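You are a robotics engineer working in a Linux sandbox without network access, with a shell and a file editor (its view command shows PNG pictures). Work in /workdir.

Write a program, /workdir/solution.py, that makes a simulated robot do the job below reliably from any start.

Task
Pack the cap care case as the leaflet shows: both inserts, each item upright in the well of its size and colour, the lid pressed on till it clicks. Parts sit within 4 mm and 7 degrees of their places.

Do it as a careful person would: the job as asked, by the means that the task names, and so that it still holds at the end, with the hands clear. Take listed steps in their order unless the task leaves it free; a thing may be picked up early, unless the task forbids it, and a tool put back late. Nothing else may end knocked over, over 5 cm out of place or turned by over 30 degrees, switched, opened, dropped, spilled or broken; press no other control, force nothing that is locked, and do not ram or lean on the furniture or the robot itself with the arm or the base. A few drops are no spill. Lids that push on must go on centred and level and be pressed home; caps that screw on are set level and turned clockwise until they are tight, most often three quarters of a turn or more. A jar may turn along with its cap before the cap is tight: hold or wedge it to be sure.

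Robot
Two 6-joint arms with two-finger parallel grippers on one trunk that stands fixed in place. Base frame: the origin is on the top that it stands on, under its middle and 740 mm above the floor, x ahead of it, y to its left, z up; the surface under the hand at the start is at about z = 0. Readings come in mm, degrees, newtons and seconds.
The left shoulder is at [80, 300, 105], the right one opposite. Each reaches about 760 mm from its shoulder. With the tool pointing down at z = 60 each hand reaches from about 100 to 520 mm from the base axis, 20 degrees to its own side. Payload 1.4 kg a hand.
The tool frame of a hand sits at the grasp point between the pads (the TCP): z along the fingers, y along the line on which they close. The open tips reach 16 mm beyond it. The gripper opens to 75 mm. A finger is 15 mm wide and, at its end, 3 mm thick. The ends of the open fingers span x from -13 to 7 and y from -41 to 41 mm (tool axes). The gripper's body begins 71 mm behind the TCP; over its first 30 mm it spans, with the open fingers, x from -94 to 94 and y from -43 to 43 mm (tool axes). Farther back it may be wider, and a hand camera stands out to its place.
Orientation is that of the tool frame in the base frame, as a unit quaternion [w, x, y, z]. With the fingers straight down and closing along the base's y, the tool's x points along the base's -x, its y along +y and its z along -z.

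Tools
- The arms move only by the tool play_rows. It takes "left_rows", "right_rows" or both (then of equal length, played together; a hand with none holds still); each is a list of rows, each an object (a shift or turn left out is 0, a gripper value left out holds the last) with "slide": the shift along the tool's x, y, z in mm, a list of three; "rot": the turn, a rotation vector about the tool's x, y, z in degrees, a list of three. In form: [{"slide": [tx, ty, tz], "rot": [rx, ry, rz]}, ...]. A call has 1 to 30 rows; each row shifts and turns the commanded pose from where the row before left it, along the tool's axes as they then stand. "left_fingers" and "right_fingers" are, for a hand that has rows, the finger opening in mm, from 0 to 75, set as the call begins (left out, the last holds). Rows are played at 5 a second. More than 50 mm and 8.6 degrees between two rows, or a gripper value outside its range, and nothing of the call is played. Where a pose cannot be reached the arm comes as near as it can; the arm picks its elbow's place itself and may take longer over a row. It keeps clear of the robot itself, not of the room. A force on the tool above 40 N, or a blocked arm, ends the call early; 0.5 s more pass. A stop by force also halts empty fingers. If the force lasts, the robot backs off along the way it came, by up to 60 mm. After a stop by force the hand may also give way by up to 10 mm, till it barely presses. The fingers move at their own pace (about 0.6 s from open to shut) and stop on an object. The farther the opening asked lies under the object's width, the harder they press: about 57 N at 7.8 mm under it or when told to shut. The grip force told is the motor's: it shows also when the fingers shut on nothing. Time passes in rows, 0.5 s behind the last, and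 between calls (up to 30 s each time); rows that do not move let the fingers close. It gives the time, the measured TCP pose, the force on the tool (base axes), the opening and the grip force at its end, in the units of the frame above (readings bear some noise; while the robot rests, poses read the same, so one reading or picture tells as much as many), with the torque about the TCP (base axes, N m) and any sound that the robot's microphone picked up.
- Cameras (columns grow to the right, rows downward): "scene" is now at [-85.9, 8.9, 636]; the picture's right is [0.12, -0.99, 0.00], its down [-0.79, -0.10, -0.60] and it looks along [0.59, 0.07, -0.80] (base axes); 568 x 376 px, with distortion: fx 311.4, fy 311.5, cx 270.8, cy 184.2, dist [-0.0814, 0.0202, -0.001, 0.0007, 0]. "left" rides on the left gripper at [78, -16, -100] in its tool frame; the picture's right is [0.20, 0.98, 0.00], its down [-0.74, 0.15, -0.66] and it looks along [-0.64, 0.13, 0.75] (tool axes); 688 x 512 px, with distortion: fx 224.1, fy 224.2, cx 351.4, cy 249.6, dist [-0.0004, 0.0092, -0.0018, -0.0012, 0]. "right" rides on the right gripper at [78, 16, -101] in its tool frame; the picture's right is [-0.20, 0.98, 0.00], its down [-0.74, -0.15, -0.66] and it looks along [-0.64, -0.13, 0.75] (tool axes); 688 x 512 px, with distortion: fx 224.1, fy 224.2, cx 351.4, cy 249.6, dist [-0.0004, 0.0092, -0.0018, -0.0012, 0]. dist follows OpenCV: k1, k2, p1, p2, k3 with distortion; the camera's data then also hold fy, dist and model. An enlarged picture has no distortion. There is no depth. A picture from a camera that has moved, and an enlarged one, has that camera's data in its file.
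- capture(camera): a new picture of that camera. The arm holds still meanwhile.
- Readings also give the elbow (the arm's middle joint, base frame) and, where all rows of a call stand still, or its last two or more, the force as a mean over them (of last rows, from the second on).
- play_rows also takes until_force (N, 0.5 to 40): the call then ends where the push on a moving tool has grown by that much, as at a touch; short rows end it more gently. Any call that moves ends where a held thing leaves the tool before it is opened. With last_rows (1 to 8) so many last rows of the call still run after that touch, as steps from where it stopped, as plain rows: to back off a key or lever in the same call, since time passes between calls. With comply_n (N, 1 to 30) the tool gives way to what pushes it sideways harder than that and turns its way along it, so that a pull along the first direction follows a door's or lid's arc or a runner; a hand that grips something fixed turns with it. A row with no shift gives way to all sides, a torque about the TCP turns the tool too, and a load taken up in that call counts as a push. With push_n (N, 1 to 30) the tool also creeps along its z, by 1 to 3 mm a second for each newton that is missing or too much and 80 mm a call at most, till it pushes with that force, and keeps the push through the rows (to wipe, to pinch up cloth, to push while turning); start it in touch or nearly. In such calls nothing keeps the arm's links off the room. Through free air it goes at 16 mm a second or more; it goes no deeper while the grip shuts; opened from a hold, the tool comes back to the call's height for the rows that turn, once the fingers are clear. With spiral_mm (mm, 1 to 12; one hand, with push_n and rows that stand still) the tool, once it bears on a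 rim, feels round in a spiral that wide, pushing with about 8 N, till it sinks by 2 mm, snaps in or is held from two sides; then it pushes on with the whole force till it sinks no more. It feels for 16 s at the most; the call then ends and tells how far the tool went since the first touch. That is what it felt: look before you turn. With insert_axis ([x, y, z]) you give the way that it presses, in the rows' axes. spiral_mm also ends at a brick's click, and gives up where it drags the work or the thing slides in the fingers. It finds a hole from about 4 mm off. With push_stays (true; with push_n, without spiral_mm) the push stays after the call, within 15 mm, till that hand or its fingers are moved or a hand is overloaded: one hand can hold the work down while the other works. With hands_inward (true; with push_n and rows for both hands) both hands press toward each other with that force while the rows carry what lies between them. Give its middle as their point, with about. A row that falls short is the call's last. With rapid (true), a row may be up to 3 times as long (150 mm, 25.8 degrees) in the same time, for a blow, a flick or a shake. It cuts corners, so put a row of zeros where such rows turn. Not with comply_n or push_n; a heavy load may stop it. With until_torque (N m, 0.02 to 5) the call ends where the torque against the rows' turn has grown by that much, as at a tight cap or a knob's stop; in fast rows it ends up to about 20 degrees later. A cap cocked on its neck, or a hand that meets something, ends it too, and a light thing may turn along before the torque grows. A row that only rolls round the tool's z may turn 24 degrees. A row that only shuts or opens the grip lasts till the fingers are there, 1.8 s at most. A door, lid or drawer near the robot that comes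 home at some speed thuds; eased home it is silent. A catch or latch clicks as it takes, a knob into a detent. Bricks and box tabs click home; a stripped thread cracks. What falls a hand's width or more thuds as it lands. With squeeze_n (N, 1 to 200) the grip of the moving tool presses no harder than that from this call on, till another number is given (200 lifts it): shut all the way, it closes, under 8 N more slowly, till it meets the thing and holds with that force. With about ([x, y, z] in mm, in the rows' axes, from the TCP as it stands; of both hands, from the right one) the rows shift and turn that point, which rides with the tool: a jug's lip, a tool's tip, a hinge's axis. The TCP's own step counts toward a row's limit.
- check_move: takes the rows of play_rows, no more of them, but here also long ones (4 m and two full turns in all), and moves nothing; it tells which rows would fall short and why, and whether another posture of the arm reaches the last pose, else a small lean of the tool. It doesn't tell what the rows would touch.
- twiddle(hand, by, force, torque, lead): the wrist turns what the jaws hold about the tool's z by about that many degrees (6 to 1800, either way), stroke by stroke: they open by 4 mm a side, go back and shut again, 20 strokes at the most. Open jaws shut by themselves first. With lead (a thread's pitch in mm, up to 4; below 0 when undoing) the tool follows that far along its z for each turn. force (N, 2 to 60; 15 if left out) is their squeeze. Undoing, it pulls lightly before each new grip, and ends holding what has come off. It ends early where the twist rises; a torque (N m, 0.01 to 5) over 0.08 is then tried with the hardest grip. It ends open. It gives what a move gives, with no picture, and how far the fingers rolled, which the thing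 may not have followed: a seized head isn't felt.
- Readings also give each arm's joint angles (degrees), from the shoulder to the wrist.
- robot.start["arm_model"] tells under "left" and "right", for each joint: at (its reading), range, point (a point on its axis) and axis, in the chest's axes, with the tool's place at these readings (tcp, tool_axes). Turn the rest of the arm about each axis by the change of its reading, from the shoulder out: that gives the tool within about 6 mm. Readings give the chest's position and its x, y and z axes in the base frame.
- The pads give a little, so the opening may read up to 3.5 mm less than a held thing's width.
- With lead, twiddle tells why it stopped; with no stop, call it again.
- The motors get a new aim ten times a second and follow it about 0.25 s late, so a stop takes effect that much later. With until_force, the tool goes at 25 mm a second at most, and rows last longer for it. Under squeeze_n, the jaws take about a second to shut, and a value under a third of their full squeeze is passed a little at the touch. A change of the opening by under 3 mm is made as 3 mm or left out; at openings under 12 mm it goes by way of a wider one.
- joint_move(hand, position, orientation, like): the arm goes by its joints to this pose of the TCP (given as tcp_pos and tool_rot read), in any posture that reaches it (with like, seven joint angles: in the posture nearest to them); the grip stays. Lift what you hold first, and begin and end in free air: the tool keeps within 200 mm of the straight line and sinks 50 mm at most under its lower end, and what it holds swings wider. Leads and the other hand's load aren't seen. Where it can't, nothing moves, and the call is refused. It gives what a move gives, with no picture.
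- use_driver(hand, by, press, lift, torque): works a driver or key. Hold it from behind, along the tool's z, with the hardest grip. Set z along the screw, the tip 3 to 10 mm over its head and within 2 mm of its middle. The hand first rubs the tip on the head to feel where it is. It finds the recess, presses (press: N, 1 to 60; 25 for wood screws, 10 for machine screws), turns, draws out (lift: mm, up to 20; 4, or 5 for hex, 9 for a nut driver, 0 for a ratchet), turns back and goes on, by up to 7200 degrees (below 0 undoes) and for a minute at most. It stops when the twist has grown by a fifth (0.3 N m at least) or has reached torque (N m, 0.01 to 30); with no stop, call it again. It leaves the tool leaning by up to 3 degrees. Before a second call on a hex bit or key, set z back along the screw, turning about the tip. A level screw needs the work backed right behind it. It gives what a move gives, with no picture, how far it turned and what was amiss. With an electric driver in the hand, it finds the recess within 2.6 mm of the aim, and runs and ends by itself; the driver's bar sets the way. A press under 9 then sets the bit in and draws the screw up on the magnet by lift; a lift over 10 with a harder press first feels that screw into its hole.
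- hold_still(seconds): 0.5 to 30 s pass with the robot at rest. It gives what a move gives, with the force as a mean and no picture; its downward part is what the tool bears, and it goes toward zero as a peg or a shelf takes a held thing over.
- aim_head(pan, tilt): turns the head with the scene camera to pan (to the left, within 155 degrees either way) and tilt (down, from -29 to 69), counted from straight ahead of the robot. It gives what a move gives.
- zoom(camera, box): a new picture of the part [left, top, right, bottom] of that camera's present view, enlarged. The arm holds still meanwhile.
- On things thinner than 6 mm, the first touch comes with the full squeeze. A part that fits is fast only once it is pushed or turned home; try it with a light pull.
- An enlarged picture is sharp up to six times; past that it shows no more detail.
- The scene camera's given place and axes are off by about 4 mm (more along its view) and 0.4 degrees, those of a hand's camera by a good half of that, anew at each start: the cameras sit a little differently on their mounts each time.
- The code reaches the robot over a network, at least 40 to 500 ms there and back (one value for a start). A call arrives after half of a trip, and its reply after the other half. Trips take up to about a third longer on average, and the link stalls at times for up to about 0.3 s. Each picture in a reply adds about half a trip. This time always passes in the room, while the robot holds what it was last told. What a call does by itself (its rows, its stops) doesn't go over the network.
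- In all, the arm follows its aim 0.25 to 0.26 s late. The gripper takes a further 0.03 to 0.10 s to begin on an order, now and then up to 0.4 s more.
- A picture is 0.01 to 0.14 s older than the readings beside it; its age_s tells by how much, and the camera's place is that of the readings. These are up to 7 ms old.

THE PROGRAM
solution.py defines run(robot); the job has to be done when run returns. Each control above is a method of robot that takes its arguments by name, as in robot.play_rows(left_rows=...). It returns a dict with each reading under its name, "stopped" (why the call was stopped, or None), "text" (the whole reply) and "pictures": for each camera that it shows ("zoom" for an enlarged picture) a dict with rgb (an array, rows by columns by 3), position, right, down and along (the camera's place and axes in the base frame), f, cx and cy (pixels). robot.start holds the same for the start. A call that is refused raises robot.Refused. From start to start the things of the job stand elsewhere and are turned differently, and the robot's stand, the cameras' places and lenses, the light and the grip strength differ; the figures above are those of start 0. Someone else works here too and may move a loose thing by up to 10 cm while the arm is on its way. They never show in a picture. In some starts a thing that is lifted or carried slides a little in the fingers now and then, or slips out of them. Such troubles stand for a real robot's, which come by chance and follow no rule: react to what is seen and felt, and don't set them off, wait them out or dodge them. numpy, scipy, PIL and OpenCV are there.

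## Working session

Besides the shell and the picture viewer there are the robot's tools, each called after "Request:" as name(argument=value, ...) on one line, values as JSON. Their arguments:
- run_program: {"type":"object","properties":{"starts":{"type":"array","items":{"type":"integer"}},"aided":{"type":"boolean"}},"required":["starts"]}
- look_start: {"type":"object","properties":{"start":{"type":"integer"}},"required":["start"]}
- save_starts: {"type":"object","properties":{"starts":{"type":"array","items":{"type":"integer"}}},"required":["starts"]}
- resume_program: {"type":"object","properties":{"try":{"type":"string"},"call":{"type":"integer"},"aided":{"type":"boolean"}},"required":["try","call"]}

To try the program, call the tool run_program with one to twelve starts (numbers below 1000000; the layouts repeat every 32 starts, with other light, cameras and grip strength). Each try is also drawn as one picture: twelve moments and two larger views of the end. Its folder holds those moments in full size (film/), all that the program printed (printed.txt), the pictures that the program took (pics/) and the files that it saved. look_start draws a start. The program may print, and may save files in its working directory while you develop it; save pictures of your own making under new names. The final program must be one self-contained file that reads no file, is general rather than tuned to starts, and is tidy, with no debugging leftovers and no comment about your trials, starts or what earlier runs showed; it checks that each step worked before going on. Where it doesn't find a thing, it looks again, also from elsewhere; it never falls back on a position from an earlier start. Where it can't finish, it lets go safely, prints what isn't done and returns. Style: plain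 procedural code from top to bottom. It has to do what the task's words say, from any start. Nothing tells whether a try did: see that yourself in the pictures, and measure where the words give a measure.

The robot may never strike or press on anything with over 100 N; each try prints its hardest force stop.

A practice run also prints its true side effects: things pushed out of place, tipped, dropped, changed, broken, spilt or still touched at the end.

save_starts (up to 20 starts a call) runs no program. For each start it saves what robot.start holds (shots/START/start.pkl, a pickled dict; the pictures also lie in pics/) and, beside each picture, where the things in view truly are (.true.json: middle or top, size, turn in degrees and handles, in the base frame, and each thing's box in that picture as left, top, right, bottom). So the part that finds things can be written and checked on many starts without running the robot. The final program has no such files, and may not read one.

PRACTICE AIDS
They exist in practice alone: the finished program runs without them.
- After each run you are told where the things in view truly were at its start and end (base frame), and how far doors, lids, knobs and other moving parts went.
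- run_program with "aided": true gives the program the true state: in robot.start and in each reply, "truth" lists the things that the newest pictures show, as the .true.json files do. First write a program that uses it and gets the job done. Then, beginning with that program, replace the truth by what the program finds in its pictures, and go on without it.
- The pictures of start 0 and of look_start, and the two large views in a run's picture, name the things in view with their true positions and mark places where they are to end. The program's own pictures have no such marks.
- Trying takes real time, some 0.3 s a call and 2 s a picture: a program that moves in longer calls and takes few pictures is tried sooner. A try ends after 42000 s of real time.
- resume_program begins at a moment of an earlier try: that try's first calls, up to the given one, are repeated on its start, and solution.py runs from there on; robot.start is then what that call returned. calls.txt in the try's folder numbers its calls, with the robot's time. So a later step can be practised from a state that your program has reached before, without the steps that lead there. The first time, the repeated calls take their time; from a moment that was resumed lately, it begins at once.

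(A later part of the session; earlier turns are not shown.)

```bash
cd /workdir && ls && wc -l src/*.py && cat build.sh && cat src/10_base.py src/30_arm.py
```

```text
a1.py
a2.pkl
a2.py
a3.py
big.py
build.sh
dv.py
dv2.py
e1.py
e10.py
e11.py
e12.py
e13.py
e14.py
e15.py
e16.py
e17.py
e18.py
e19.py
e2.py
e20.py
e3.py
e4.py
e5.py
e6.py
e7.py
e8.py
e9.py
ed.py
exp_lib.py
g1.py
g10.py
g11.py
g2.py
g3.py
g4.py
g5.py
g6.py
g7.py
g8.py
g9.py
gfit.pkl
gfit0.pkl
gfit1.pkl
guard.pkl
h1.py
h10.py
h11.py
h12.py
h13.py
h2.py
h3.py
h4.py
h5.py
h6.py
h7.py
h8.py
h9.py
k1.py
k2.py
kin.py
kin0.py
mont.py
mp.py
ns.sh
p.py
pics
resume.txt
rp.py
runs
s1.py
shots
sol.py
solution.py
spy.py
src
src_035
start0
sv.py
t1.py
t2.py
t3.py
t4.py
tab.py
trk.py
wk.py
xl.py
   104 src/10_base.py
   272 src/20_shapes.py
   121 src/30_arm.py
   200 src/40_vision.py
   299 src/45_belief.py
   200 src/50_find.py
   144 src/55_clear.py
    82 src/60_move.py
   232 src/65_plan.py
    69 src/70_survey.py
   232 src/80_handle.py
    69 src/90_run.py
  2024 total
#!/bin/bash
cd /workdir
cat src/[0-9]*.py > sol.py
if [ -n "$1" ]; then cat sol.py "$@" > solution.py; else cp sol.py solution.py; fi
python3 -c "import ast;ast.parse(open('/workdir/solution.py').read())"
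"""Pack the cap care case: inserts, jars, bottles, rolls and blocks, pens, lid.

Lengths are in mm and angles in degrees; a pose is a 4x4 matrix in the base frame.
"""
import itertools
from types import SimpleNamespace

import cv2
import numpy as np
from scipy.sparse.csgraph import dijkstra
from scipy.spatial import ConvexHull
from scipy.spatial.transform import Rotation

# ---------------------------------------------------------------- poses


def spin(axis, angle):
    """Rotation matrices about axis 0, 1 or 2; the angle may be an array."""
    angle = np.radians(angle)
    i, j = (axis + 1) % 3, (axis + 2) % 3
    rot = np.zeros(np.shape(angle) + (3, 3))
    rot[..., axis, axis] = 1
    rot[..., i, i] = rot[..., j, j] = np.cos(angle)
    rot[..., j, i] = np.sin(angle)
    rot[..., i, j] = -np.sin(angle)
    return rot


def pose(place=(0, 0, 0), rot=np.eye(3)):
    place, rot = np.asarray(place, float), np.asarray(rot, float)
    out = np.zeros(np.broadcast_shapes(place.shape[:-1], rot.shape[:-2]) + (4, 4))
    out[..., :3, :3] = rot
    out[..., :3, 3] = place
    out[..., 3, 3] = 1
    return out


def standing(x, y, yaw=0.0, z=0.0):
    return pose(np.stack(np.broadcast_arrays(x, y, z), -1), spin(2, yaw))


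def inverse(frame):
    rot = np.swapaxes(frame[..., :3, :3], -1, -2)
    return pose(-(rot @ frame[..., :3, 3:])[..., 0], rot)


def carry(frame, points):
    """Points (n by 3) taken through one pose or through each of many."""
    return np.asarray(points, float) @ np.swapaxes(frame[..., :3, :3], -1, -2) + frame[..., None, :3, 3]


def nudge(step):
    """The pose of a shift and a rotation vector (six numbers)."""
    step = np.asarray(step, float)
    rot = Rotation.from_rotvec(step[..., 3:].reshape(-1, 3), degrees=True).as_matrix()
    return pose(step[..., :3], rot.reshape(step.shape[:-1] + (3, 3)))


def step_of(frame):
    return np.concatenate([frame[..., :3, 3], Rotation.from_matrix(frame[..., :3, :3]).as_rotvec(degrees=True)], -1)


def adjoint(frame):
    """Turns a small step in the frame's own axes into the same step in the outer axes."""
    rot = frame[:3, :3]
    out = np.zeros((6, 6))
    out[:3, :3] = out[3:, 3:] = rot
    out[:3, 3:] = np.radians(np.cross(frame[:3, 3], rot.T).T)
    return out


def lifted(frame, height):
    return pose([0, 0, height]) @ frame


def yaw_of(frame):
    return np.degrees(np.arctan2(frame[..., 1, 0], frame[..., 0, 0]))


def lean_of(frame):
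    return np.degrees(np.arccos(np.clip(frame[..., 2, 2], -1, 1)))


def wrap(angle, period=360.0):
    return (angle + period / 2) % period - period / 2


def norm(vector):
    return np.linalg.norm(vector, axis=-1)


def unit(vector):
    return vector / np.maximum(norm(vector), 1e-9)[..., None]


def box_planes(low, high):
    return np.c_[np.vstack([np.eye(3), -np.eye(3)]), np.r_[high, np.negative(low)]]


def moved_planes(frame, planes):
    normals = planes[:, :3] @ frame[:3, :3].T
    return np.c_[normals, planes[:, 3] + normals @ frame[:3, 3]]


# ---------------------------------------------------------------- the arms

HANDS = {'left': -1, 'right': 1}
LOW = np.array([-148.0, -88, 2, -88, 2, -118])
HIGH = np.array([173.0, 118, 175, 88, 178, 118])
WRIST_TO_TCP = np.array([44.0, 0.0, 166.3])
DOWN = np.diag([-1.0, 1.0, -1.0])
UPPER_ARM, FOREARM, FOREARM_CRANK = 264.0, np.hypot(245, 60), np.arctan2(60, 245)


def arm_base(hand):
    return np.array([60.0, -300.0 * HANDS[hand], 105.0])


def links(hand, joints):
    """The poses of the five links and of the tool, for one set of joint angles or for many."""
    side, q = HANDS[hand], np.moveaxis(np.asarray(joints, float), -1, 0)
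    turret = pose(arm_base(hand), spin(2, side * q[0]))
    upper = turret @ pose([20, 0, 0], spin(1, q[1]))
    fore = upper @ pose([0, 0, UPPER_ARM], spin(1, q[2] - 90))
    wrist = fore @ pose([245, 0, 60], spin(1, q[3] - 90))
    neck = wrist @ pose([0, 0, -74], DOWN @ spin(0, side * (q[4] - 90)))
    return turret, upper, fore, wrist, neck, neck @ pose(rot=spin(2, side * q[5])) @ pose(WRIST_TO_TCP)


def tool_of(hand, joints):
    return links(hand, joints)[-1]


def joints_of(hand, tool):
    """The joint angles for tool poses; out of reach, the elbow's angle falls under its limit."""
    side, rot = HANDS[hand], tool[..., :3, :3]
    centre = tool[..., :3, 3] - rot @ WRIST_TO_TCP - arm_base(hand)
    swing = np.degrees(np.arctan2(centre[..., 1], centre[..., 0]))
    rot = spin(2, -swing) @ rot
    lean = np.degrees(np.arcsin(np.clip(-rot[..., 1, 2], -1, 1)))
    pitch = np.degrees(np.arctan2(-rot[..., 0, 2], -rot[..., 2, 2]))
    rest = np.swapaxes(spin(1, pitch) @ DOWN @ spin(0, lean), -1, -2) @ rot
    out = norm(centre[..., :2]) - 20 + 74 * np.sin(np.radians(pitch))
    up = centre[..., 2] + 74 * np.cos(np.radians(pitch))
    cosine = (out ** 2 + up ** 2 - UPPER_ARM ** 2 - FOREARM ** 2) / (2 * UPPER_ARM * FOREARM)
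    bend = np.arccos(np.clip(cosine, -1, 1))
    shoulder = np.degrees(np.arctan2(out, up) - np.arctan2(FOREARM * np.sin(bend), UPPER_ARM + FOREARM * np.cos(bend)))
    elbow = np.degrees(bend + FOREARM_CRANK)
    return np.stack([side * swing, shoulder, np.where(cosine > 1, -100 * cosine, elbow),
                     wrap(pitch + 180 - shoulder - elbow), 90 + side * lean, side * yaw_of(rest)], -1)


def slack(joints):
    """How many degrees the joints stay short of their limits and the elbow short of straight."""
    return np.minimum(joints - np.maximum(LOW, [-148, -88, 24, -88, 12, -118]), np.minimum(HIGH, [173, 118, 175, 88, 168, 118]) - joints).min(-1)


def grip_turn(yaw, tilt):
    """The tool's axes: fingers down and closing across yaw, then tilted toward yaw about the line they close on."""
    return spin(2, yaw) @ spin(1, -np.asarray(tilt, float)) @ DOWN


def tool_read(reply, hand):
    w, x, y, z = reply[hand + '_tool_rot']
    return pose(reply[hand + '_tcp_pos'], Rotation.from_quat([x, y, z, w]).as_matrix())


def joint_line(hand, start, goal, length=40.0, angle=7.0):
    """Joint angles from start to goal, in steps that move the tool by that length and angle at most."""
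    tools = tool_of(hand, np.linspace(start, goal, 25))
    steps = step_of(inverse(tools[:-1]) @ tools[1:])
    count = 24 * max(norm(steps[:, :3]).max() / length, norm(steps[:, 3:]).max() / angle)
    return np.linspace(start, goal, int(count) + 2)[1:]


def gravity(hand, joints):
    """The torque (N m) that the arm's own weight puts on joints 2 to 5."""
    turret, upper, fore, wrist, neck, tool = links(hand, joints)
    pivots = [frame[..., :3, 3] for frame in (upper, fore, wrist, neck)]
    centres = [(a + b) / 2 for a, b in zip(pivots, pivots[1:])] + [carry(tool, [[-38, 0, -90]])[..., 0, :]]
    axes = [turret[..., :3, 1]] * 3 + [HANDS[hand] * neck[..., :3, 0]]
    torques = []
    for j in range(4):
        lever = sum(mass * (centre - pivots[j]) for mass, centre in zip((1.4, 1.0, 0.8, 0.6)[j:], centres[j:]))
        torques.append(0.00981 * (lever[..., 0] * axes[j][..., 1] - lever[..., 1] * axes[j][..., 0]))
    return np.stack(torques, -1)


def ball_row(start, end, radius, count):
    return np.c_[np.linspace(start, end, count), np.full(count, radius)]


# The finger from tip to root: z in the tool's axes, x of its back edge, thickness. Its front edge is at x = 7.
FINGER = np.array([[16, -9, 3], [6, -13, 4], [-4, -19, 6], [-12, -25, 7.5], [-20, -32, 9], [-30, -42, 12],
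                   [-40, -52, 16], [-50, -68, 21], [-60, -95, 26], [-72, -95, 30]], float)
FINGER_POINTS = np.array([(x, y, z) for z, back, thick in FINGER for y in (0, thick)
                          for x in np.linspace(back, 7, int((7 - back) / (9 if z > -35 else 14)) + 2)])
FINGER_PLANES = np.unique(ConvexHull(FINGER_POINTS).equations.round(4), axis=0) * [1, 1, 1, -1]
PALM_BALLS = np.vstack([ball_row((-85, y, -85), (-4, y, -85), 15, 6) for y in (-36, -12, 12, 36)]
                       + [ball_row((-44, 0, -166), (-44, 0, -115), 34, 3)])
LINK_BALLS = [np.zeros((0, 4)), ball_row((0, 0, 120), (0, 0, 264), 42, 5), ball_row((30, 0, 50), (245, 0, 60), 40, 7),
              ball_row((0, 0, -35), (0, 0, -74), 42, 2), np.zeros((0, 4))]
LINK_BOXES = [(0, box_planes((-34, -34, -105), (34, 34, -35))), (0, box_planes((-20, -42, -40), (50, 42, 30))),
              (1, box_planes((-22, -28, 0), (22, 28, 240))), (2, box_planes((-40, -40, -32), (32, 40, 60))),
              (2, box_planes((0, -25, 38), (275, 25, 85))), (3, box_planes((-35, -35, -105), (35, 35, 0))),
              (4, box_planes((-30, -30, 0), (30, 30, 70)))]
TURRETS = [box_planes(arm_base(hand) - (55, 55, 105), arm_base(hand) + 55) for hand in HANDS]
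STAND = [box_planes((-45, -45, 0), (45, 45, 60)), box_planes((-120, -25, 0), (10, 25, 200)),
         box_planes((22, 198, -5), (98, 402, 8)), box_planes((22, -402, -5), (98, -198, 8))]


def hand_balls(hand, opening):
    """The gripper and its camera as balls (x, y, z, radius) in the tool's axes."""
    finger = np.c_[FINGER_POINTS + [0, opening / 2, 0], np.zeros(len(FINGER_POINTS))]
    lens = (84, 16 * HANDS[hand], -107)
    return np.vstack([finger, finger * [1, -1, 1, 1], PALM_BALLS, [[*lens, 21]], ball_row((-10, 0, -150), lens, 9, 7)])


def hand_solids(opening):
    """The fingers and the palm as solids in the tool's axes."""
    finger = FINGER_PLANES + np.outer(FINGER_PLANES[:, 1], [0, 0, 0, opening / 2])
    half = max(50, opening / 2 + 30)
    return [finger, finger * [1, -1, 1, 1], box_planes((-100, -half, -101), (11, half, -70))]
```

```bash
cd /workdir && cat src/20_shapes.py
```

```text
# ---------------------------------------------------------------- what the things look like

COLOURS = {
    'wood': (170, 135, 90), 'orange': (225, 115, 48), 'green': (88, 140, 82), 'blue': (75, 108, 170),
    'purple': (130, 80, 150), 'pink': (230, 130, 145), 'yellow': (235, 190, 58), 'teal': (52, 147, 142),
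    'black': (52, 50, 48), 'red': (220, 68, 57), 'tan': (210, 170, 112), 'white': (240, 226, 203),
    'cream': (245, 220, 175), 'brown': (128, 85, 54), 'grey': (150, 145, 138), 'slate': (118, 116, 114),
    'felt': (64, 98, 67), 'navy': (62, 72, 98), 'hole': (40, 23, 11), 'dark': (36, 33, 30), 'rack': (185, 140, 85),
    'steel': (125, 130, 150), 'paper': (185, 165, 140), 'print': (72, 72, 56),
}
SIDE_LIGHT = np.array([0.6, 0.54, 0.48])
UP = np.array([0.0, 0.0, 1.0])
INSERT_TOP, CASE_FLOOR, CASE_TOP, LID_TOP, LID_SEAT, RACK_TOP = 20.0, 6.0, 32.0, 72.0, 19.0, 24.0
BAYS = {'grey insert': -74.5, 'green insert': 74.5}
RIM = 4.2

# name: insert, x and y of the well, half sizes (a radius where the second is 0), colour, form
ITEMS = {
    'balm jar': ('grey insert', 42.1, 61.1, 19, 0, 'purple', 'jar'),
    'paste jar': ('grey insert', 42.1, 0, 19, 0, 'pink', 'jar'),
    'wax jar': ('grey insert', 42.1, -61.1, 19, 0, 'yellow', 'jar'),
    'proofer bottle': ('grey insert', -42.1, 61.1, 15, 0, 'orange', 'bottle'),
    'rinse bottle': ('grey insert', -42.1, 0, 15, 0, 'green', 'bottle'),
    'wash bottle': ('grey insert', -42.1, -61.1, 15, 0, 'blue', 'bottle'),
    'lint refill': ('green insert', 51.5, 61.1, 17, 0, 'white', 'roll'),
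    'stain soap': ('green insert', 51.5, 0, 11, 23, 'cream', 'block'),
    'felt brush': ('green insert', 51.5, -61.1, 11, 23, 'brown', 'brush'),
    'sweatband tape': ('green insert', 0.3, 61.1, 20, 0, 'tan', 'roll'),
    'suede eraser': ('green insert', 0.3, -61.1, 9, 18, 'grey', 'block'),
    'teal fabric pen': ('green insert', -50.5, 68.5, 7, 0, 'teal', 'pen'),
    'purple fabric pen': ('green insert', -50.5, 22.8, 7, 0, 'purple', 'pen'),
    'black fabric pen': ('green insert', -50.5, -22.8, 7, 0, 'black', 'pen'),
    'red fabric pen': ('green insert', -50.5, -68.5, 7, 0, 'red', 'pen'),
}
D = dict(jar_h=44, bot_h=77.5, cap_r=10.3, cap_z=63, cap_rho=1.5, sh_z=57.7, sh_rho=5, lab0=23, lab1=49, bot_r=15.1,
         jar_r=19, jar_rho=2.5, jar_w0=5.1, jar_w1=27, jar_w2=30.6, pen_r=6.9, pen_z=46.2, pen_rho=2,
         hole=10, roll_rho=1.4, block_rho=1.5, br_z=21.3, br_rho=6, br_in=1,
         lip_a=148.6, lip_b=93.75, in_a=147.4, in_b=92.6, base_a=153.8, base_b=98.6, base_z=18.5, div=1.3, div_z=16.2,
         rack_a=90, rack_b=20, rack_z=24, ins_z=20,
         ins_a=72, ins_b=92, ins_sx=0, ins_sy=0, g_in=1, g_out=5.2)


def contour(a, b, spacing, inset=0.0):
    """Points and outward normals round a circle (b = 0) or a rectangle, short of its corners by inset."""
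    if b == 0:
        turn = np.linspace(0, 2 * np.pi, max(16, round(2 * np.pi * round(a) / spacing)), endpoint=False)
        normals = np.stack([np.cos(turn), np.sin(turn), 0 * turn], -1)
        return a * normals, normals
    points, normals = [], []
    for side, (out, half) in enumerate([(a, b), (b, a)] * 2):
        count = max(2, round(2 * round(half) / spacing))
        along = ((np.arange(count) + 0.5) / count * 2 - 1) * (half - inset)
        rot = spin(2, 90 * side)
        points.append(np.stack([out + 0 * along, along, 0 * along], -1) @ rot.T)
        normals.append(np.tile(rot[:, 0], (count, 1)))
    return np.vstack(points), np.vstack(normals)


def tone(colour, upward=1.0):
    """The tone of a colour on a face that looks upward by so much."""
    light = SIDE_LIGHT + (1 - SIDE_LIGHT) * np.clip(upward, 0, 1)
    return np.log(light * colour + 20)


def add_edge(shape, points, face, other, across=None, radius=0.0, colours=None, weight=1.0):
    """An edge between two faces, or a change of colour on one face in the direction across."""
    face, other = np.broadcast_to(face, points.shape), np.broadcast_to(other, points.shape)
    across = unit(face + other) if across is None else np.broadcast_to(across, points.shape)
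    along = unit(np.cross(face, across))
    contrast = unit(tone(COLOURS[colours[1]]) - tone(COLOURS[colours[0]])) if colours else np.zeros(3)
    rest = np.tile([*contrast, radius, weight], (len(points), 1))
    shape['edges'].append(np.hstack([points, along, across, face, other, rest]))


def add_spots(shape, points, normals, colour):
    shape['spots'].append(np.hstack(np.broadcast_arrays(points, normals, COLOURS[colour])))


def add_solid(shape, a, b, low, high, x=0.0, y=0.0):
    """An upright prism as the planes that bound it: a normal and an offset each."""
    sides = 16 if b == 0 else 4
    normals = np.vstack([spin(2, np.arange(sides) * 360 / sides)[:, :, 0], UP, -UP])
    reach = [a] * sides if b == 0 else [a, b, a, b]
    shape['solids'].append(np.c_[normals, normals @ [x, y, 0] + [*reach, high, -low]])


def add_part(shape, a, b, low, high, radius, spacing, foot=True, crease=0.3):
    """A cylinder or box with rounded edges; its foot is left out where it stands on another part."""
    add_solid(shape, a, b, low, high)
    points, normals = contour(a - radius, b and b - radius, spacing, 1.0)
    add_edge(shape, points + (high - radius) * UP, UP, normals, radius=radius, weight=crease)
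    if foot:
        add_edge(shape, points + (low + radius) * UP, -UP, normals, radius=radius, weight=crease)
    heights = np.linspace(low + radius + 1, high - radius - 1, max(2, round((high - low) / spacing)))
    if b == 0:
        shape['flanks'].append((a, heights))
    for sx, sy in itertools.product((-1, 1), (-1, 1)) if b else ():
        corner = np.array([sx * (a - radius), sy * (b - radius), 0])
        add_edge(shape, corner + heights[:, None] * UP, [sx, 0, 0], [0, sy, 0], radius=radius, weight=crease)


def add_band(shape, a, b, heights, colour):
    points, normals = contour(a, b, 9, 3)
    for height in heights:
        add_spots(shape, points + height * UP, normals, colour)


def add_stripe(shape, radius, height, below, above):
    points, normals = contour(radius, 0, 2.5)
    add_edge(shape, points + height * UP, normals, normals, UP, colours=(below, above))


def add_top(shape, a, b, height, colour, spacing=5):
    add_spots(shape, contour(a, b, spacing)[0] + height * UP, UP, colour)


def new_shape(a, b, height, period, patch):
    """period: the turn after which it looks the same; patch: height, half sizes and colour of its top."""
    return dict(a=a, b=b, height=height, period=period, patch=patch, edges=[], flanks=[], spots=[], solids=[], clear=0,
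                shrink=1.2, middle=height / 2 * UP, extent=norm([a, b, height / 2]))


def item_shape(a, b, colour, form):
    height = {'jar': D['jar_h'], 'bottle': D['bot_h'], 'pen': 80, 'roll': 60 if colour == 'white' else 42}.get(form, 44)
    shape = new_shape(a, b, height, 180 if b else 0, (height, a, b, colour))
    if form == 'jar':
        add_part(shape, D['jar_r'], 0, 0, height, D['jar_rho'], 2.5)
        add_top(shape, 13, 0, height, colour)
        add_band(shape, a, 0, (10, 36), colour)
        for level, colours in ((D['jar_w0'], ('white', colour)), (D['jar_w1'], (colour, 'white')), (D['jar_w2'], ('white', colour))):
            add_stripe(shape, a, level, *colours)
    elif form == 'bottle':
        shape['patch'] = (height, 11, 0, colour)
        add_part(shape, D['bot_r'], 0, 0, D['sh_z'], D['sh_rho'], 2.5, foot=False, crease=0)
        points, normals = contour(a - 1.5, 0, 2.5)
        add_edge(shape, points + 1.5 * UP, -UP, normals, radius=1.5, weight=0)
        add_part(shape, D['cap_r'], 0, D['cap_z'], height, D['cap_rho'], 2.5, foot=False)
        add_top(shape, 6, 0, height, colour)
        add_band(shape, 11, 0, (69,), colour)
        add_band(shape, a, 0, (12, 51), colour)
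        add_band(shape, a, 0, (25, 43), 'white')
        add_stripe(shape, a, D['lab0'], colour, 'white')
        add_stripe(shape, a, D['lab1'], 'white', colour)
    elif form == 'pen':
        add_part(shape, D['pen_r'], 0, 0, height, D['pen_rho'], 2.0, crease=0)
        add_top(shape, 2, 0, height, colour)
        add_band(shape, a, 0, (56, 70), colour)
        add_band(shape, a, 0, (12, 30, 40), 'white')
        add_stripe(shape, a, D['pen_z'], 'white', colour)
    elif form == 'roll':
        shape['patch'] = (height, 9, 0, 'hole')
        add_part(shape, a, 0, 0, height, D['roll_rho'], 2.5)
        points, normals = contour(D['hole'], 0, 2.0)
        add_edge(shape, points + height * UP, UP, UP, normals, colours=('hole', colour))
        add_top(shape, 5, 0, height, 'hole')
        add_top(shape, a / 2 + 5.5, 0, height, colour, 4)
        add_band(shape, a, 0, (15, height - 12), colour)
    elif form == 'block':
        add_part(shape, a, b, 0, height, D['block_rho'], 2.5, crease=0.5)
        add_top(shape, a / 2, b - 5, height, colour)
        add_band(shape, a, b, (12, 38), colour)
    else:
        shape['shrink'] = 2.0
        add_part(shape, a, b, D['br_z'], height, D['br_rho'], 2.5, foot=False, crease=0)
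        add_part(shape, a - D['br_in'], b - D['br_in'], 0, D['br_z'], 2.0, 4.0, crease=0)
        add_top(shape, a / 2, b - 6, height, colour)
        add_band(shape, a, b, (33,), colour)
        add_band(shape, a - 1, b - 1, (10,), 'dark')
    return shape


def insert_shape(name, body):
    top = D['ins_z']
    shape = new_shape(72, 92, 42, 360, (top, 72, 92, body))
    add_part(shape, D['ins_a'], D['ins_b'], 0, top, 0.0, 9.0)
    add_solid(shape, 6, 16, top, 42)
    for insert, x, y, a, b, colour, _ in ITEMS.values():
        if insert != name:
            continue
        x, y = x * (1 + D['ins_sx'] / 50), y * (1 + D['ins_sy'] / 60)
        for grow, colours in ((D['g_in'], ('dark', colour)), (D['g_out'], (colour, body))):
            points, normals = contour(a + grow, b and b + grow, 4.0, 1.0)
            inside = np.abs(points[:, 0] + x) < 71
            add_edge(shape, points[inside] + [x, y, top], UP, UP, normals[inside], colours=colours)
        points = contour(a + 1 + RIM / 2, b and b + 1 + RIM / 2, 10)[0]
        add_spots(shape, points + [x, y, top], UP, colour)
    for x, y in itertools.product((-20, -68), range(-80, 81, 16)):
        add_spots(shape, np.array([[x + 3.0 * (x > -30 and body == 'slate') - 12 * (x > -30 and body == 'felt'), y, top]]), UP, body)
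    return shape


def case_shape():
    """A base with a ledge for the lid, a tapering lip with a bright top, and a rib between the bays."""
    shape = new_shape(154, 99, CASE_TOP, 180, (CASE_TOP / 2, 154, 99, 'navy'))
    shape['shrink'] = 0.9
    lip_a, lip_b, in_a, in_b, base_z = (D[k] for k in ('lip_a', 'lip_b', 'in_a', 'in_b', 'base_z'))
    for sign in (-1, 1):
        add_solid(shape, 1.5, 95.7, 0, CASE_TOP, x=sign * 149)
        add_solid(shape, 150.5, 1.5, 0, CASE_TOP, y=sign * 94.2)
        add_solid(shape, 3.25, 99, 0, base_z, x=sign * 150.75)
        add_solid(shape, 154, 3.15, 0, base_z, y=sign * 95.85)
    add_solid(shape, D['div'], in_b, 0, D['div_z'])
    points, normals = contour(D['base_a'], D['base_b'], 7, 8)
    add_edge(shape, points, -UP, normals, weight=0)
    add_edge(shape, points + base_z * UP, UP, normals, weight=0.3)
    points, normals = contour(lip_a, lip_b, 6, 5)
    taper = unit(normals + 0.65 * UP)
    add_edge(shape, points - 0.45 * normals + CASE_TOP * UP, UP, UP, normals, colours=('navy', 'steel'), weight=0.7)
    add_edge(shape, points + 0.45 * normals + CASE_TOP * UP, taper, taper, normals, colours=('steel', 'navy'), weight=0.7)
    add_edge(shape, points + 0.45 * normals + CASE_TOP * UP, UP, taper, weight=0)
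    add_edge(shape, points + 1.9 * normals + (CASE_TOP - 2.3) * UP, taper, normals, weight=0)
    points, normals = contour(in_a, in_b, 9, 6)
    add_edge(shape, points + CASE_FLOOR * UP, UP, UP, normals, weight=0.3)
    points, normals = contour(D['div'], 90, 7)
    sides = normals[:, 0] ** 2 > 0.5
    add_edge(shape, points[sides] + D['div_z'] * UP, UP, normals[sides], weight=0)
    for x in (-120, -75, -30, 30, 75, 120):
        add_spots(shape, np.array([[x, y, CASE_FLOOR] for y in (-70, -25, 25, 70)], float), UP, 'navy')
    return shape


def lid_shape():
    """A clear box that tapers toward its top, with a handle."""
    shape = new_shape(154, 99, 94, 180, (94, 45, 12, 'navy'))
    shape['clear'], shape['shrink'] = 1, 1.6
    add_part(shape, 152.5, 97.4, 0, 71, 0.0, 6.0, foot=False, crease=0.15)
    points, normals = contour(154, 99, 6, 5)
    add_edge(shape, points, -UP, normals, weight=0)
    add_part(shape, 45, 12, LID_TOP, 94, 4.5, 2.5, crease=0)
    add_top(shape, 34, 4, 94, 'navy')
    add_band(shape, 45, 12, (86,), 'navy')
    return shape


def rack_shape():
    shape = new_shape(90, 20, RACK_TOP, 180, None)
    add_part(shape, D['rack_a'], D['rack_b'], 0, D['rack_z'], 0.0, 5.0, crease=1.0)
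    add_top(shape, 85, 15, RACK_TOP, 'rack', 15)
    return shape


def leaflet_shape():
    """A board that leans back; its own origin lies under the dark picture at its lower right."""
    board = pose([-23.5, 100, 0], spin(1, -60))
    shape = new_shape(75, 210, 257, 360, (40, 22, 52, 'print'))
    shape['middle'] = carry(board, [[148.5, 0, 0]])[0]
    face = board[:3, 2]
    shape['solids'].append(moved_planes(board, box_planes((-3, -210, -12), (297, 210, 0))))
    points, normals = contour(148.5, 210, 12, 4)
    low = points[:, 0] < 0
    add_edge(shape, carry(board, points[low] + [148.5, 0, 0]), face, face, normals[low] @ board[:3, :3].T, weight=0.5)
    points, normals = contour(34.2, 53.5, 5, 2)
    add_edge(shape, carry(board, points + [46.3, -101, 0]), face, face, normals @ board[:3, :3].T, colours=('print', 'paper'))
    for x, y in itertools.product((25, 47, 69), (-140, -115, -85, -60)):
        add_spots(shape, carry(board, [[x, y, 0]]), UP, 'print')
    for x, y in itertools.product((20, 45, 70), (-185, -25, 25, 180)):
        add_spots(shape, carry(board, [[x, y, 0]]), UP, 'paper')
    return shape


def make_shapes():
    shapes = {name: item_shape(*row[3:]) for name, row in ITEMS.items()}
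    shapes.update({'grey insert': insert_shape('grey insert', 'slate'), 'green insert': insert_shape('green insert', 'felt'),
                   'care case': case_shape(), 'case lid': lid_shape(), 'pen rack': rack_shape(), 'leaflet': leaflet_shape()})
    for shape in shapes.values():
        shape['edges'], shape['spots'] = np.vstack(shape['edges']), np.vstack(shape['spots'])
    return shapes


SHAPES = make_shapes()
```

```bash
cd /workdir && cat src/40_vision.py
```

```text
# ---------------------------------------------------------------- matching a thing to a picture


def pixels(view, points):
    """Where points, given in the camera's axes, appear in the picture."""
    depth = np.maximum(points[..., 2], 1.0)
    x, y = np.clip(points[..., 0] / depth, -2.5, 2.5), np.clip(points[..., 1] / depth, -2.5, 2.5)
    if 'dist' in view:
        k1, k2, p1, p2 = view['dist'][:4]
        r2 = x * x + y * y
        swell = 1 + k1 * r2 + k2 * r2 * r2
        x, y = x * swell + 2 * p1 * x * y + p2 * (r2 + 2 * x * x), y * swell + p1 * (r2 + 2 * y * y) + 2 * p2 * x * y
    return np.stack([view['cx'] + view['f'] * x, view['cy'] + view.get('fy', view['f']) * y], -1)


def probe(image, places):
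    """The image's values at places between its pixels."""
    count = places.size // 2
    flat = np.zeros((count // 256 + 1, 256, 2), np.float32)
    flat.reshape(-1, 2)[:count] = places.reshape(-1, 2)
    values = cv2.remap(image, flat, None, cv2.INTER_LINEAR).reshape((-1,) + image.shape[2:])
    return values[:count].reshape(places.shape[:-1] + image.shape[2:])


def blurred(view, blur):
    """The picture's tones (log of the colour, balanced on the table's wood), smoothed by so many pixels."""
    if blur not in view['tones']:
        view['tones'][blur] = np.log(cv2.GaussianBlur(view['image'], (0, 0), blur) + 20)
    return view['tones'][blur]


def hidden(points, eye, solids, shrink=0.4):
    """Whether the line of sight to each point passes through one of the solids."""
    out = np.zeros(len(points), bool)
    for planes in solids:
        start = points @ planes[:, :3].T - planes[:, 3] + shrink
        slope = (eye - points) @ planes[:, :3].T
        cross = -start / np.where(np.abs(slope) < 1e-9, 1e-9, slope)
        enter = np.where(slope <= -1e-9, cross, 0).max(1, initial=0)
        leave = np.where(slope > -1e-9, cross, 1).min(1, initial=1)
        out |= enter < leave
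    return out


def features(view, shape, seen, blockers):
    """The edge points and colour spots of a shape that show when its pose in the camera's axes is seen."""
    back = inverse(seen)
    eye, table = back[:3, 3], shape['edges']
    core, along, across, face, other, contrast = (table[:, i:i + 3] for i in range(0, 18, 3))
    sight = unit(eye - core)
    first, second = (face * sight).sum(1), (other * sight).sum(1)
    outline = (first > 0) != (second > 0)
    sideways = unit(np.cross(along, sight))
    sideways *= np.sign((sideways * across).sum(1))[:, None]
    across = np.where(outline[:, None], sideways, across)
    flat = (face * other).sum(1) > 0.9
    weight = np.where(outline, 1.0, table[:, 19]) * (np.maximum(first, second) > np.where(flat, 0.25, 0.0))
    rows = [np.c_[core + across * table[:, 18:19], along, across, contrast, weight, outline]]
    for radius, heights in shape['flanks']:
        swing = np.degrees(np.arccos(min(1.0, radius / max(norm(eye[:2]), 1e-6))))
        for sign in (-1, 1):
            normal = spin(2, sign * swing) @ unit(eye * [1, 1, 0])
            rest = np.tile([*UP, *normal, 0, 0, 0, 1, 1], (len(heights), 1))
            rows.append(np.c_[radius * normal + heights[:, None] * UP, rest])
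    edges = np.vstack(rows)
    edges = edges[edges[:, 12] > 0]
    spots = shape['spots']
    spots = spots[(unit(eye - spots[:, :3]) * spots[:, 3:6]).sum(1) > 0.3]
    solids = [moved_planes(back, planes) for planes in blockers]
    found, total = [], 0
    for table in (edges, spots):
        table = table[~hidden(table[:, :3], eye, shape['solids'][shape['clear']:], shape['shrink'])]
        total = total or max(len(table), 1)
        points = carry(seen, table[:, :3])
        free = (probe(view['free'], pixels(view, points)) > 0.99) & (points[:, 2] > 20)
        found.append(table[free & ~hidden(table[:, :3], eye, solids, -0.5)])
    edges, spots = found
    places = pixels(view, carry(seen, edges[:, :3]))
    run = pixels(view, carry(seen, edges[:, :3] + 0.1 * edges[:, 3:6])) - places
    normals = unit(run[:, ::-1] * [1, -1])
    away = pixels(view, carry(seen, edges[:, :3] + 0.1 * edges[:, 6:9])) - places
    normals *= np.sign((normals * away).sum(1))[:, None]
    return dict(points=edges[:, :3], across=edges[:, 6:9], contrast=edges[:, 9:12], weight=edges[:, 12],
                outline=edges[:, 13], places=places, normals=normals, spots=spots, seen=seen, share=len(edges) / total)


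def likeness(tones, colour, upward=1.0):
    """From 0 to 1: how well tones fit a colour on a face that looks upward by so much, allowing for shade and gloss."""
    wanted = tone(colour, np.asarray(upward)[..., None])
    gap = tones - wanted
    light = gap.mean(-1)
    gap = gap - light[..., None]
    hue = wanted - wanted.mean(-1, keepdims=True)
    strength = norm(hue)
    fade = (gap * unit(hue)).sum(-1)
    off = np.maximum((gap * gap).sum(-1) - fade ** 2, 0)
    miss = (off / (0.085 + 0.1 * strength) ** 2 + (fade / (0.11 + 0.28 * strength)) ** 2
            + (light / (0.4 + 0.12 * (upward < 0.5))) ** 2)
    return np.exp(-0.5 * miss)


def strength_of(change, contrast):
    """How strongly a change of tone looks like the edge: along its contrast where that is known."""
    return np.where(norm(contrast) > 0, (change * contrast).sum(-1), norm(change))


def match(view, marks, poses, blur):
    """A smooth score for each of many poses."""
    tones = blurred(view, blur)
    pick = slice(None, None, 1 + len(marks['points']) // 160)
    places = pixels(view, carry(poses, marks['points'][pick]))
    step = 1.2 * blur * marks['normals'][pick]
    change = strength_of(probe(tones, places + step) - probe(tones, places - step), marks['contrast'][pick])
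    weight = marks['weight'][pick] * (probe(view['free'], places) > 0.99)
    score = (change / (np.abs(change) + 0.15) * weight).sum(1) / marks['weight'][pick].sum()
    return score + (0.15 if view['camera'] in HANDS else 0.5) * colour_fit(view, marks, poses, blur)


def colour_fit(view, marks, poses, blur):
    spots = marks['spots'][::1 + len(marks['spots']) // 80]
    if not len(spots):
        return 0.5
    upward = spots[:, 3:6] @ (view['pose'] @ marks['seen'])[2, :3]
    tones = probe(blurred(view, min(blur, 1.4)), pixels(view, carry(poses, spots[:, :3])))
    return (likeness(tones, spots[:, 6:], upward).sum(-1) + 0.5) / (len(spots) + 1)


def find_edges(view, marks, reach):
    """For each edge point: how far along its normal the picture's edge lies, and how sure that is."""
    offsets = np.arange(-reach - 1.0, reach + 1.01, 0.5)
    line = marks['places'][:, None] + offsets[:, None] * marks['normals'][:, None]
    side = marks['normals'][:, None, ::-1] * [1, -1]
    profile = sum(probe(view['smooth'], line + k * side) for k in (-1, 0, 1)) / 3
    change = (profile[:, 2:] - profile[:, :-2]) / (profile.mean(1, keepdims=True) + 20)
    strength = strength_of(change, marks['contrast'][:, None])
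    offsets = offsets[1:-1]
    peak = (strength[:, 1:-1] >= strength[:, :-2]) & (strength[:, 1:-1] > strength[:, 2:])
    best = np.argmax(strength[:, 1:-1] * peak * np.exp(-(offsets[1:-1] / reach) ** 2), 1) + 1
    rows = np.arange(len(best))
    before, top, after = strength[rows, best - 1], strength[rows, best], strength[rows, best + 1]
    good = peak[rows, best - 1] & (top > 0.012)
    shift = offsets[best] + good * 0.25 * (before - after) / np.minimum(before - 2 * top + after, -1e-9)
    return shift, good * top ** 2 / (top ** 2 + 0.035 ** 2)


def slopes(view, marks, seen):
    """How each edge point moves along its normal with a step of the pose, or as the outline swells."""
    shifted = np.concatenate([carry(seen @ nudge(0.01 * np.eye(6)), marks['points']),
                              carry(seen, marks['points'] + 0.01 * marks['across'] * marks['outline'][:, None])[None]])
    return ((pixels(view, shifted) - marks['places']) * marks['normals']).sum(-1).T / 0.01


def locate(view, name, guess, spread, blockers=()):
    """Fit a thing's pose in the camera's axes, from a guess whose steps have the covariance spread.

    Gives the pose, the information matrix of the picture alone and a quality from 0 to 1, or None.
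    """
    shape, seen = SHAPES[name], guess
    marks = features(view, shape, seen, blockers)
    if len(marks['points']) < 12:
        return None
    root = np.linalg.cholesky(spread + 1e-8 * np.eye(6))
    doubt = np.percentile(norm(slopes(view, marks, seen)[:, :6] @ root), 80)
    random = np.random.default_rng(0)
    steps, width = np.zeros((1, 6)), 1.2
    while doubt * width > 1.0:
        count = 900 if len(steps) == 1 and doubt > 5 else 240
        steps = np.vstack([steps, steps[np.arange(count) % len(steps)] + width * random.normal(size=(count, 6))])
        blur = 2.8 if doubt * width > 8 else 1.4 if doubt * width > 2.5 else 0.8
        score = match(view, marks, guess @ nudge(steps @ root.T), blur) - 0.002 * (steps ** 2).sum(1)
        steps, width = steps[np.argsort(-score)[:5]], width * 0.45
        seen = guess @ nudge(root @ steps[0])
    prior = np.zeros((7, 7))
    prior[:6, :6] = np.linalg.inv(spread + 1e-8 * np.eye(6))
    prior[6, 6] = 1 / (0.08 + 0.2 * seen[2, 3] / view['f']) ** 2
    for reach in (4.0, 3.0, 2.0, 2.0):
        marks = features(view, shape, seen, blockers)
        if len(marks['points']) < 12:
            return None
        shift, sure = find_edges(view, marks, reach)
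        slope = slopes(view, marks, seen)
        so_far, step = np.append(step_of(inverse(guess) @ seen), 0), np.zeros(7)
        for tight in (reach, reach / 2, reach / 2.5, reach / 2.5):
            miss = shift - slope @ step
            weight = sure * marks['weight'] / (1 + (miss / tight) ** 2) ** 2
            weight = weight / (0.4 ** 2 * (1 + weight.sum() / 40))
            information = slope.T @ (slope * weight[:, None])
            step = np.linalg.solve(information + prior, slope.T @ (weight * shift) - prior @ so_far)
        evidence, start = slope.T @ (weight * shift), seen
        seen = seen @ nudge(step[:6])
    swell = information[:6, 6] / (information[6, 6] + prior[6, 6])
    met = sure * np.exp(-0.5 * (miss / (0.7 + 0.15 * view['f'] / seen[2, 3])) ** 2)
    spans = [np.linalg.det(marks['normals'].T @ (marks['normals'] * (marks['weight'] * part)[:, None])) for part in (met, 1)]
    support = np.sqrt(max(spans[0], 0) / (spans[1] + 1))
    colour = float(colour_fit(view, marks, seen, 0.8))
    return dict(seen=seen, start=start, information=information[:6, :6] - np.outer(swell, information[6, :6]),
                evidence=evidence[:6] - swell * evidence[6], support=support, colour=colour, share=marks['share'],
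                quality=support * colour ** 0.5, marks=marks, miss=miss, shift=shift, weight=weight, slope=slope)
```

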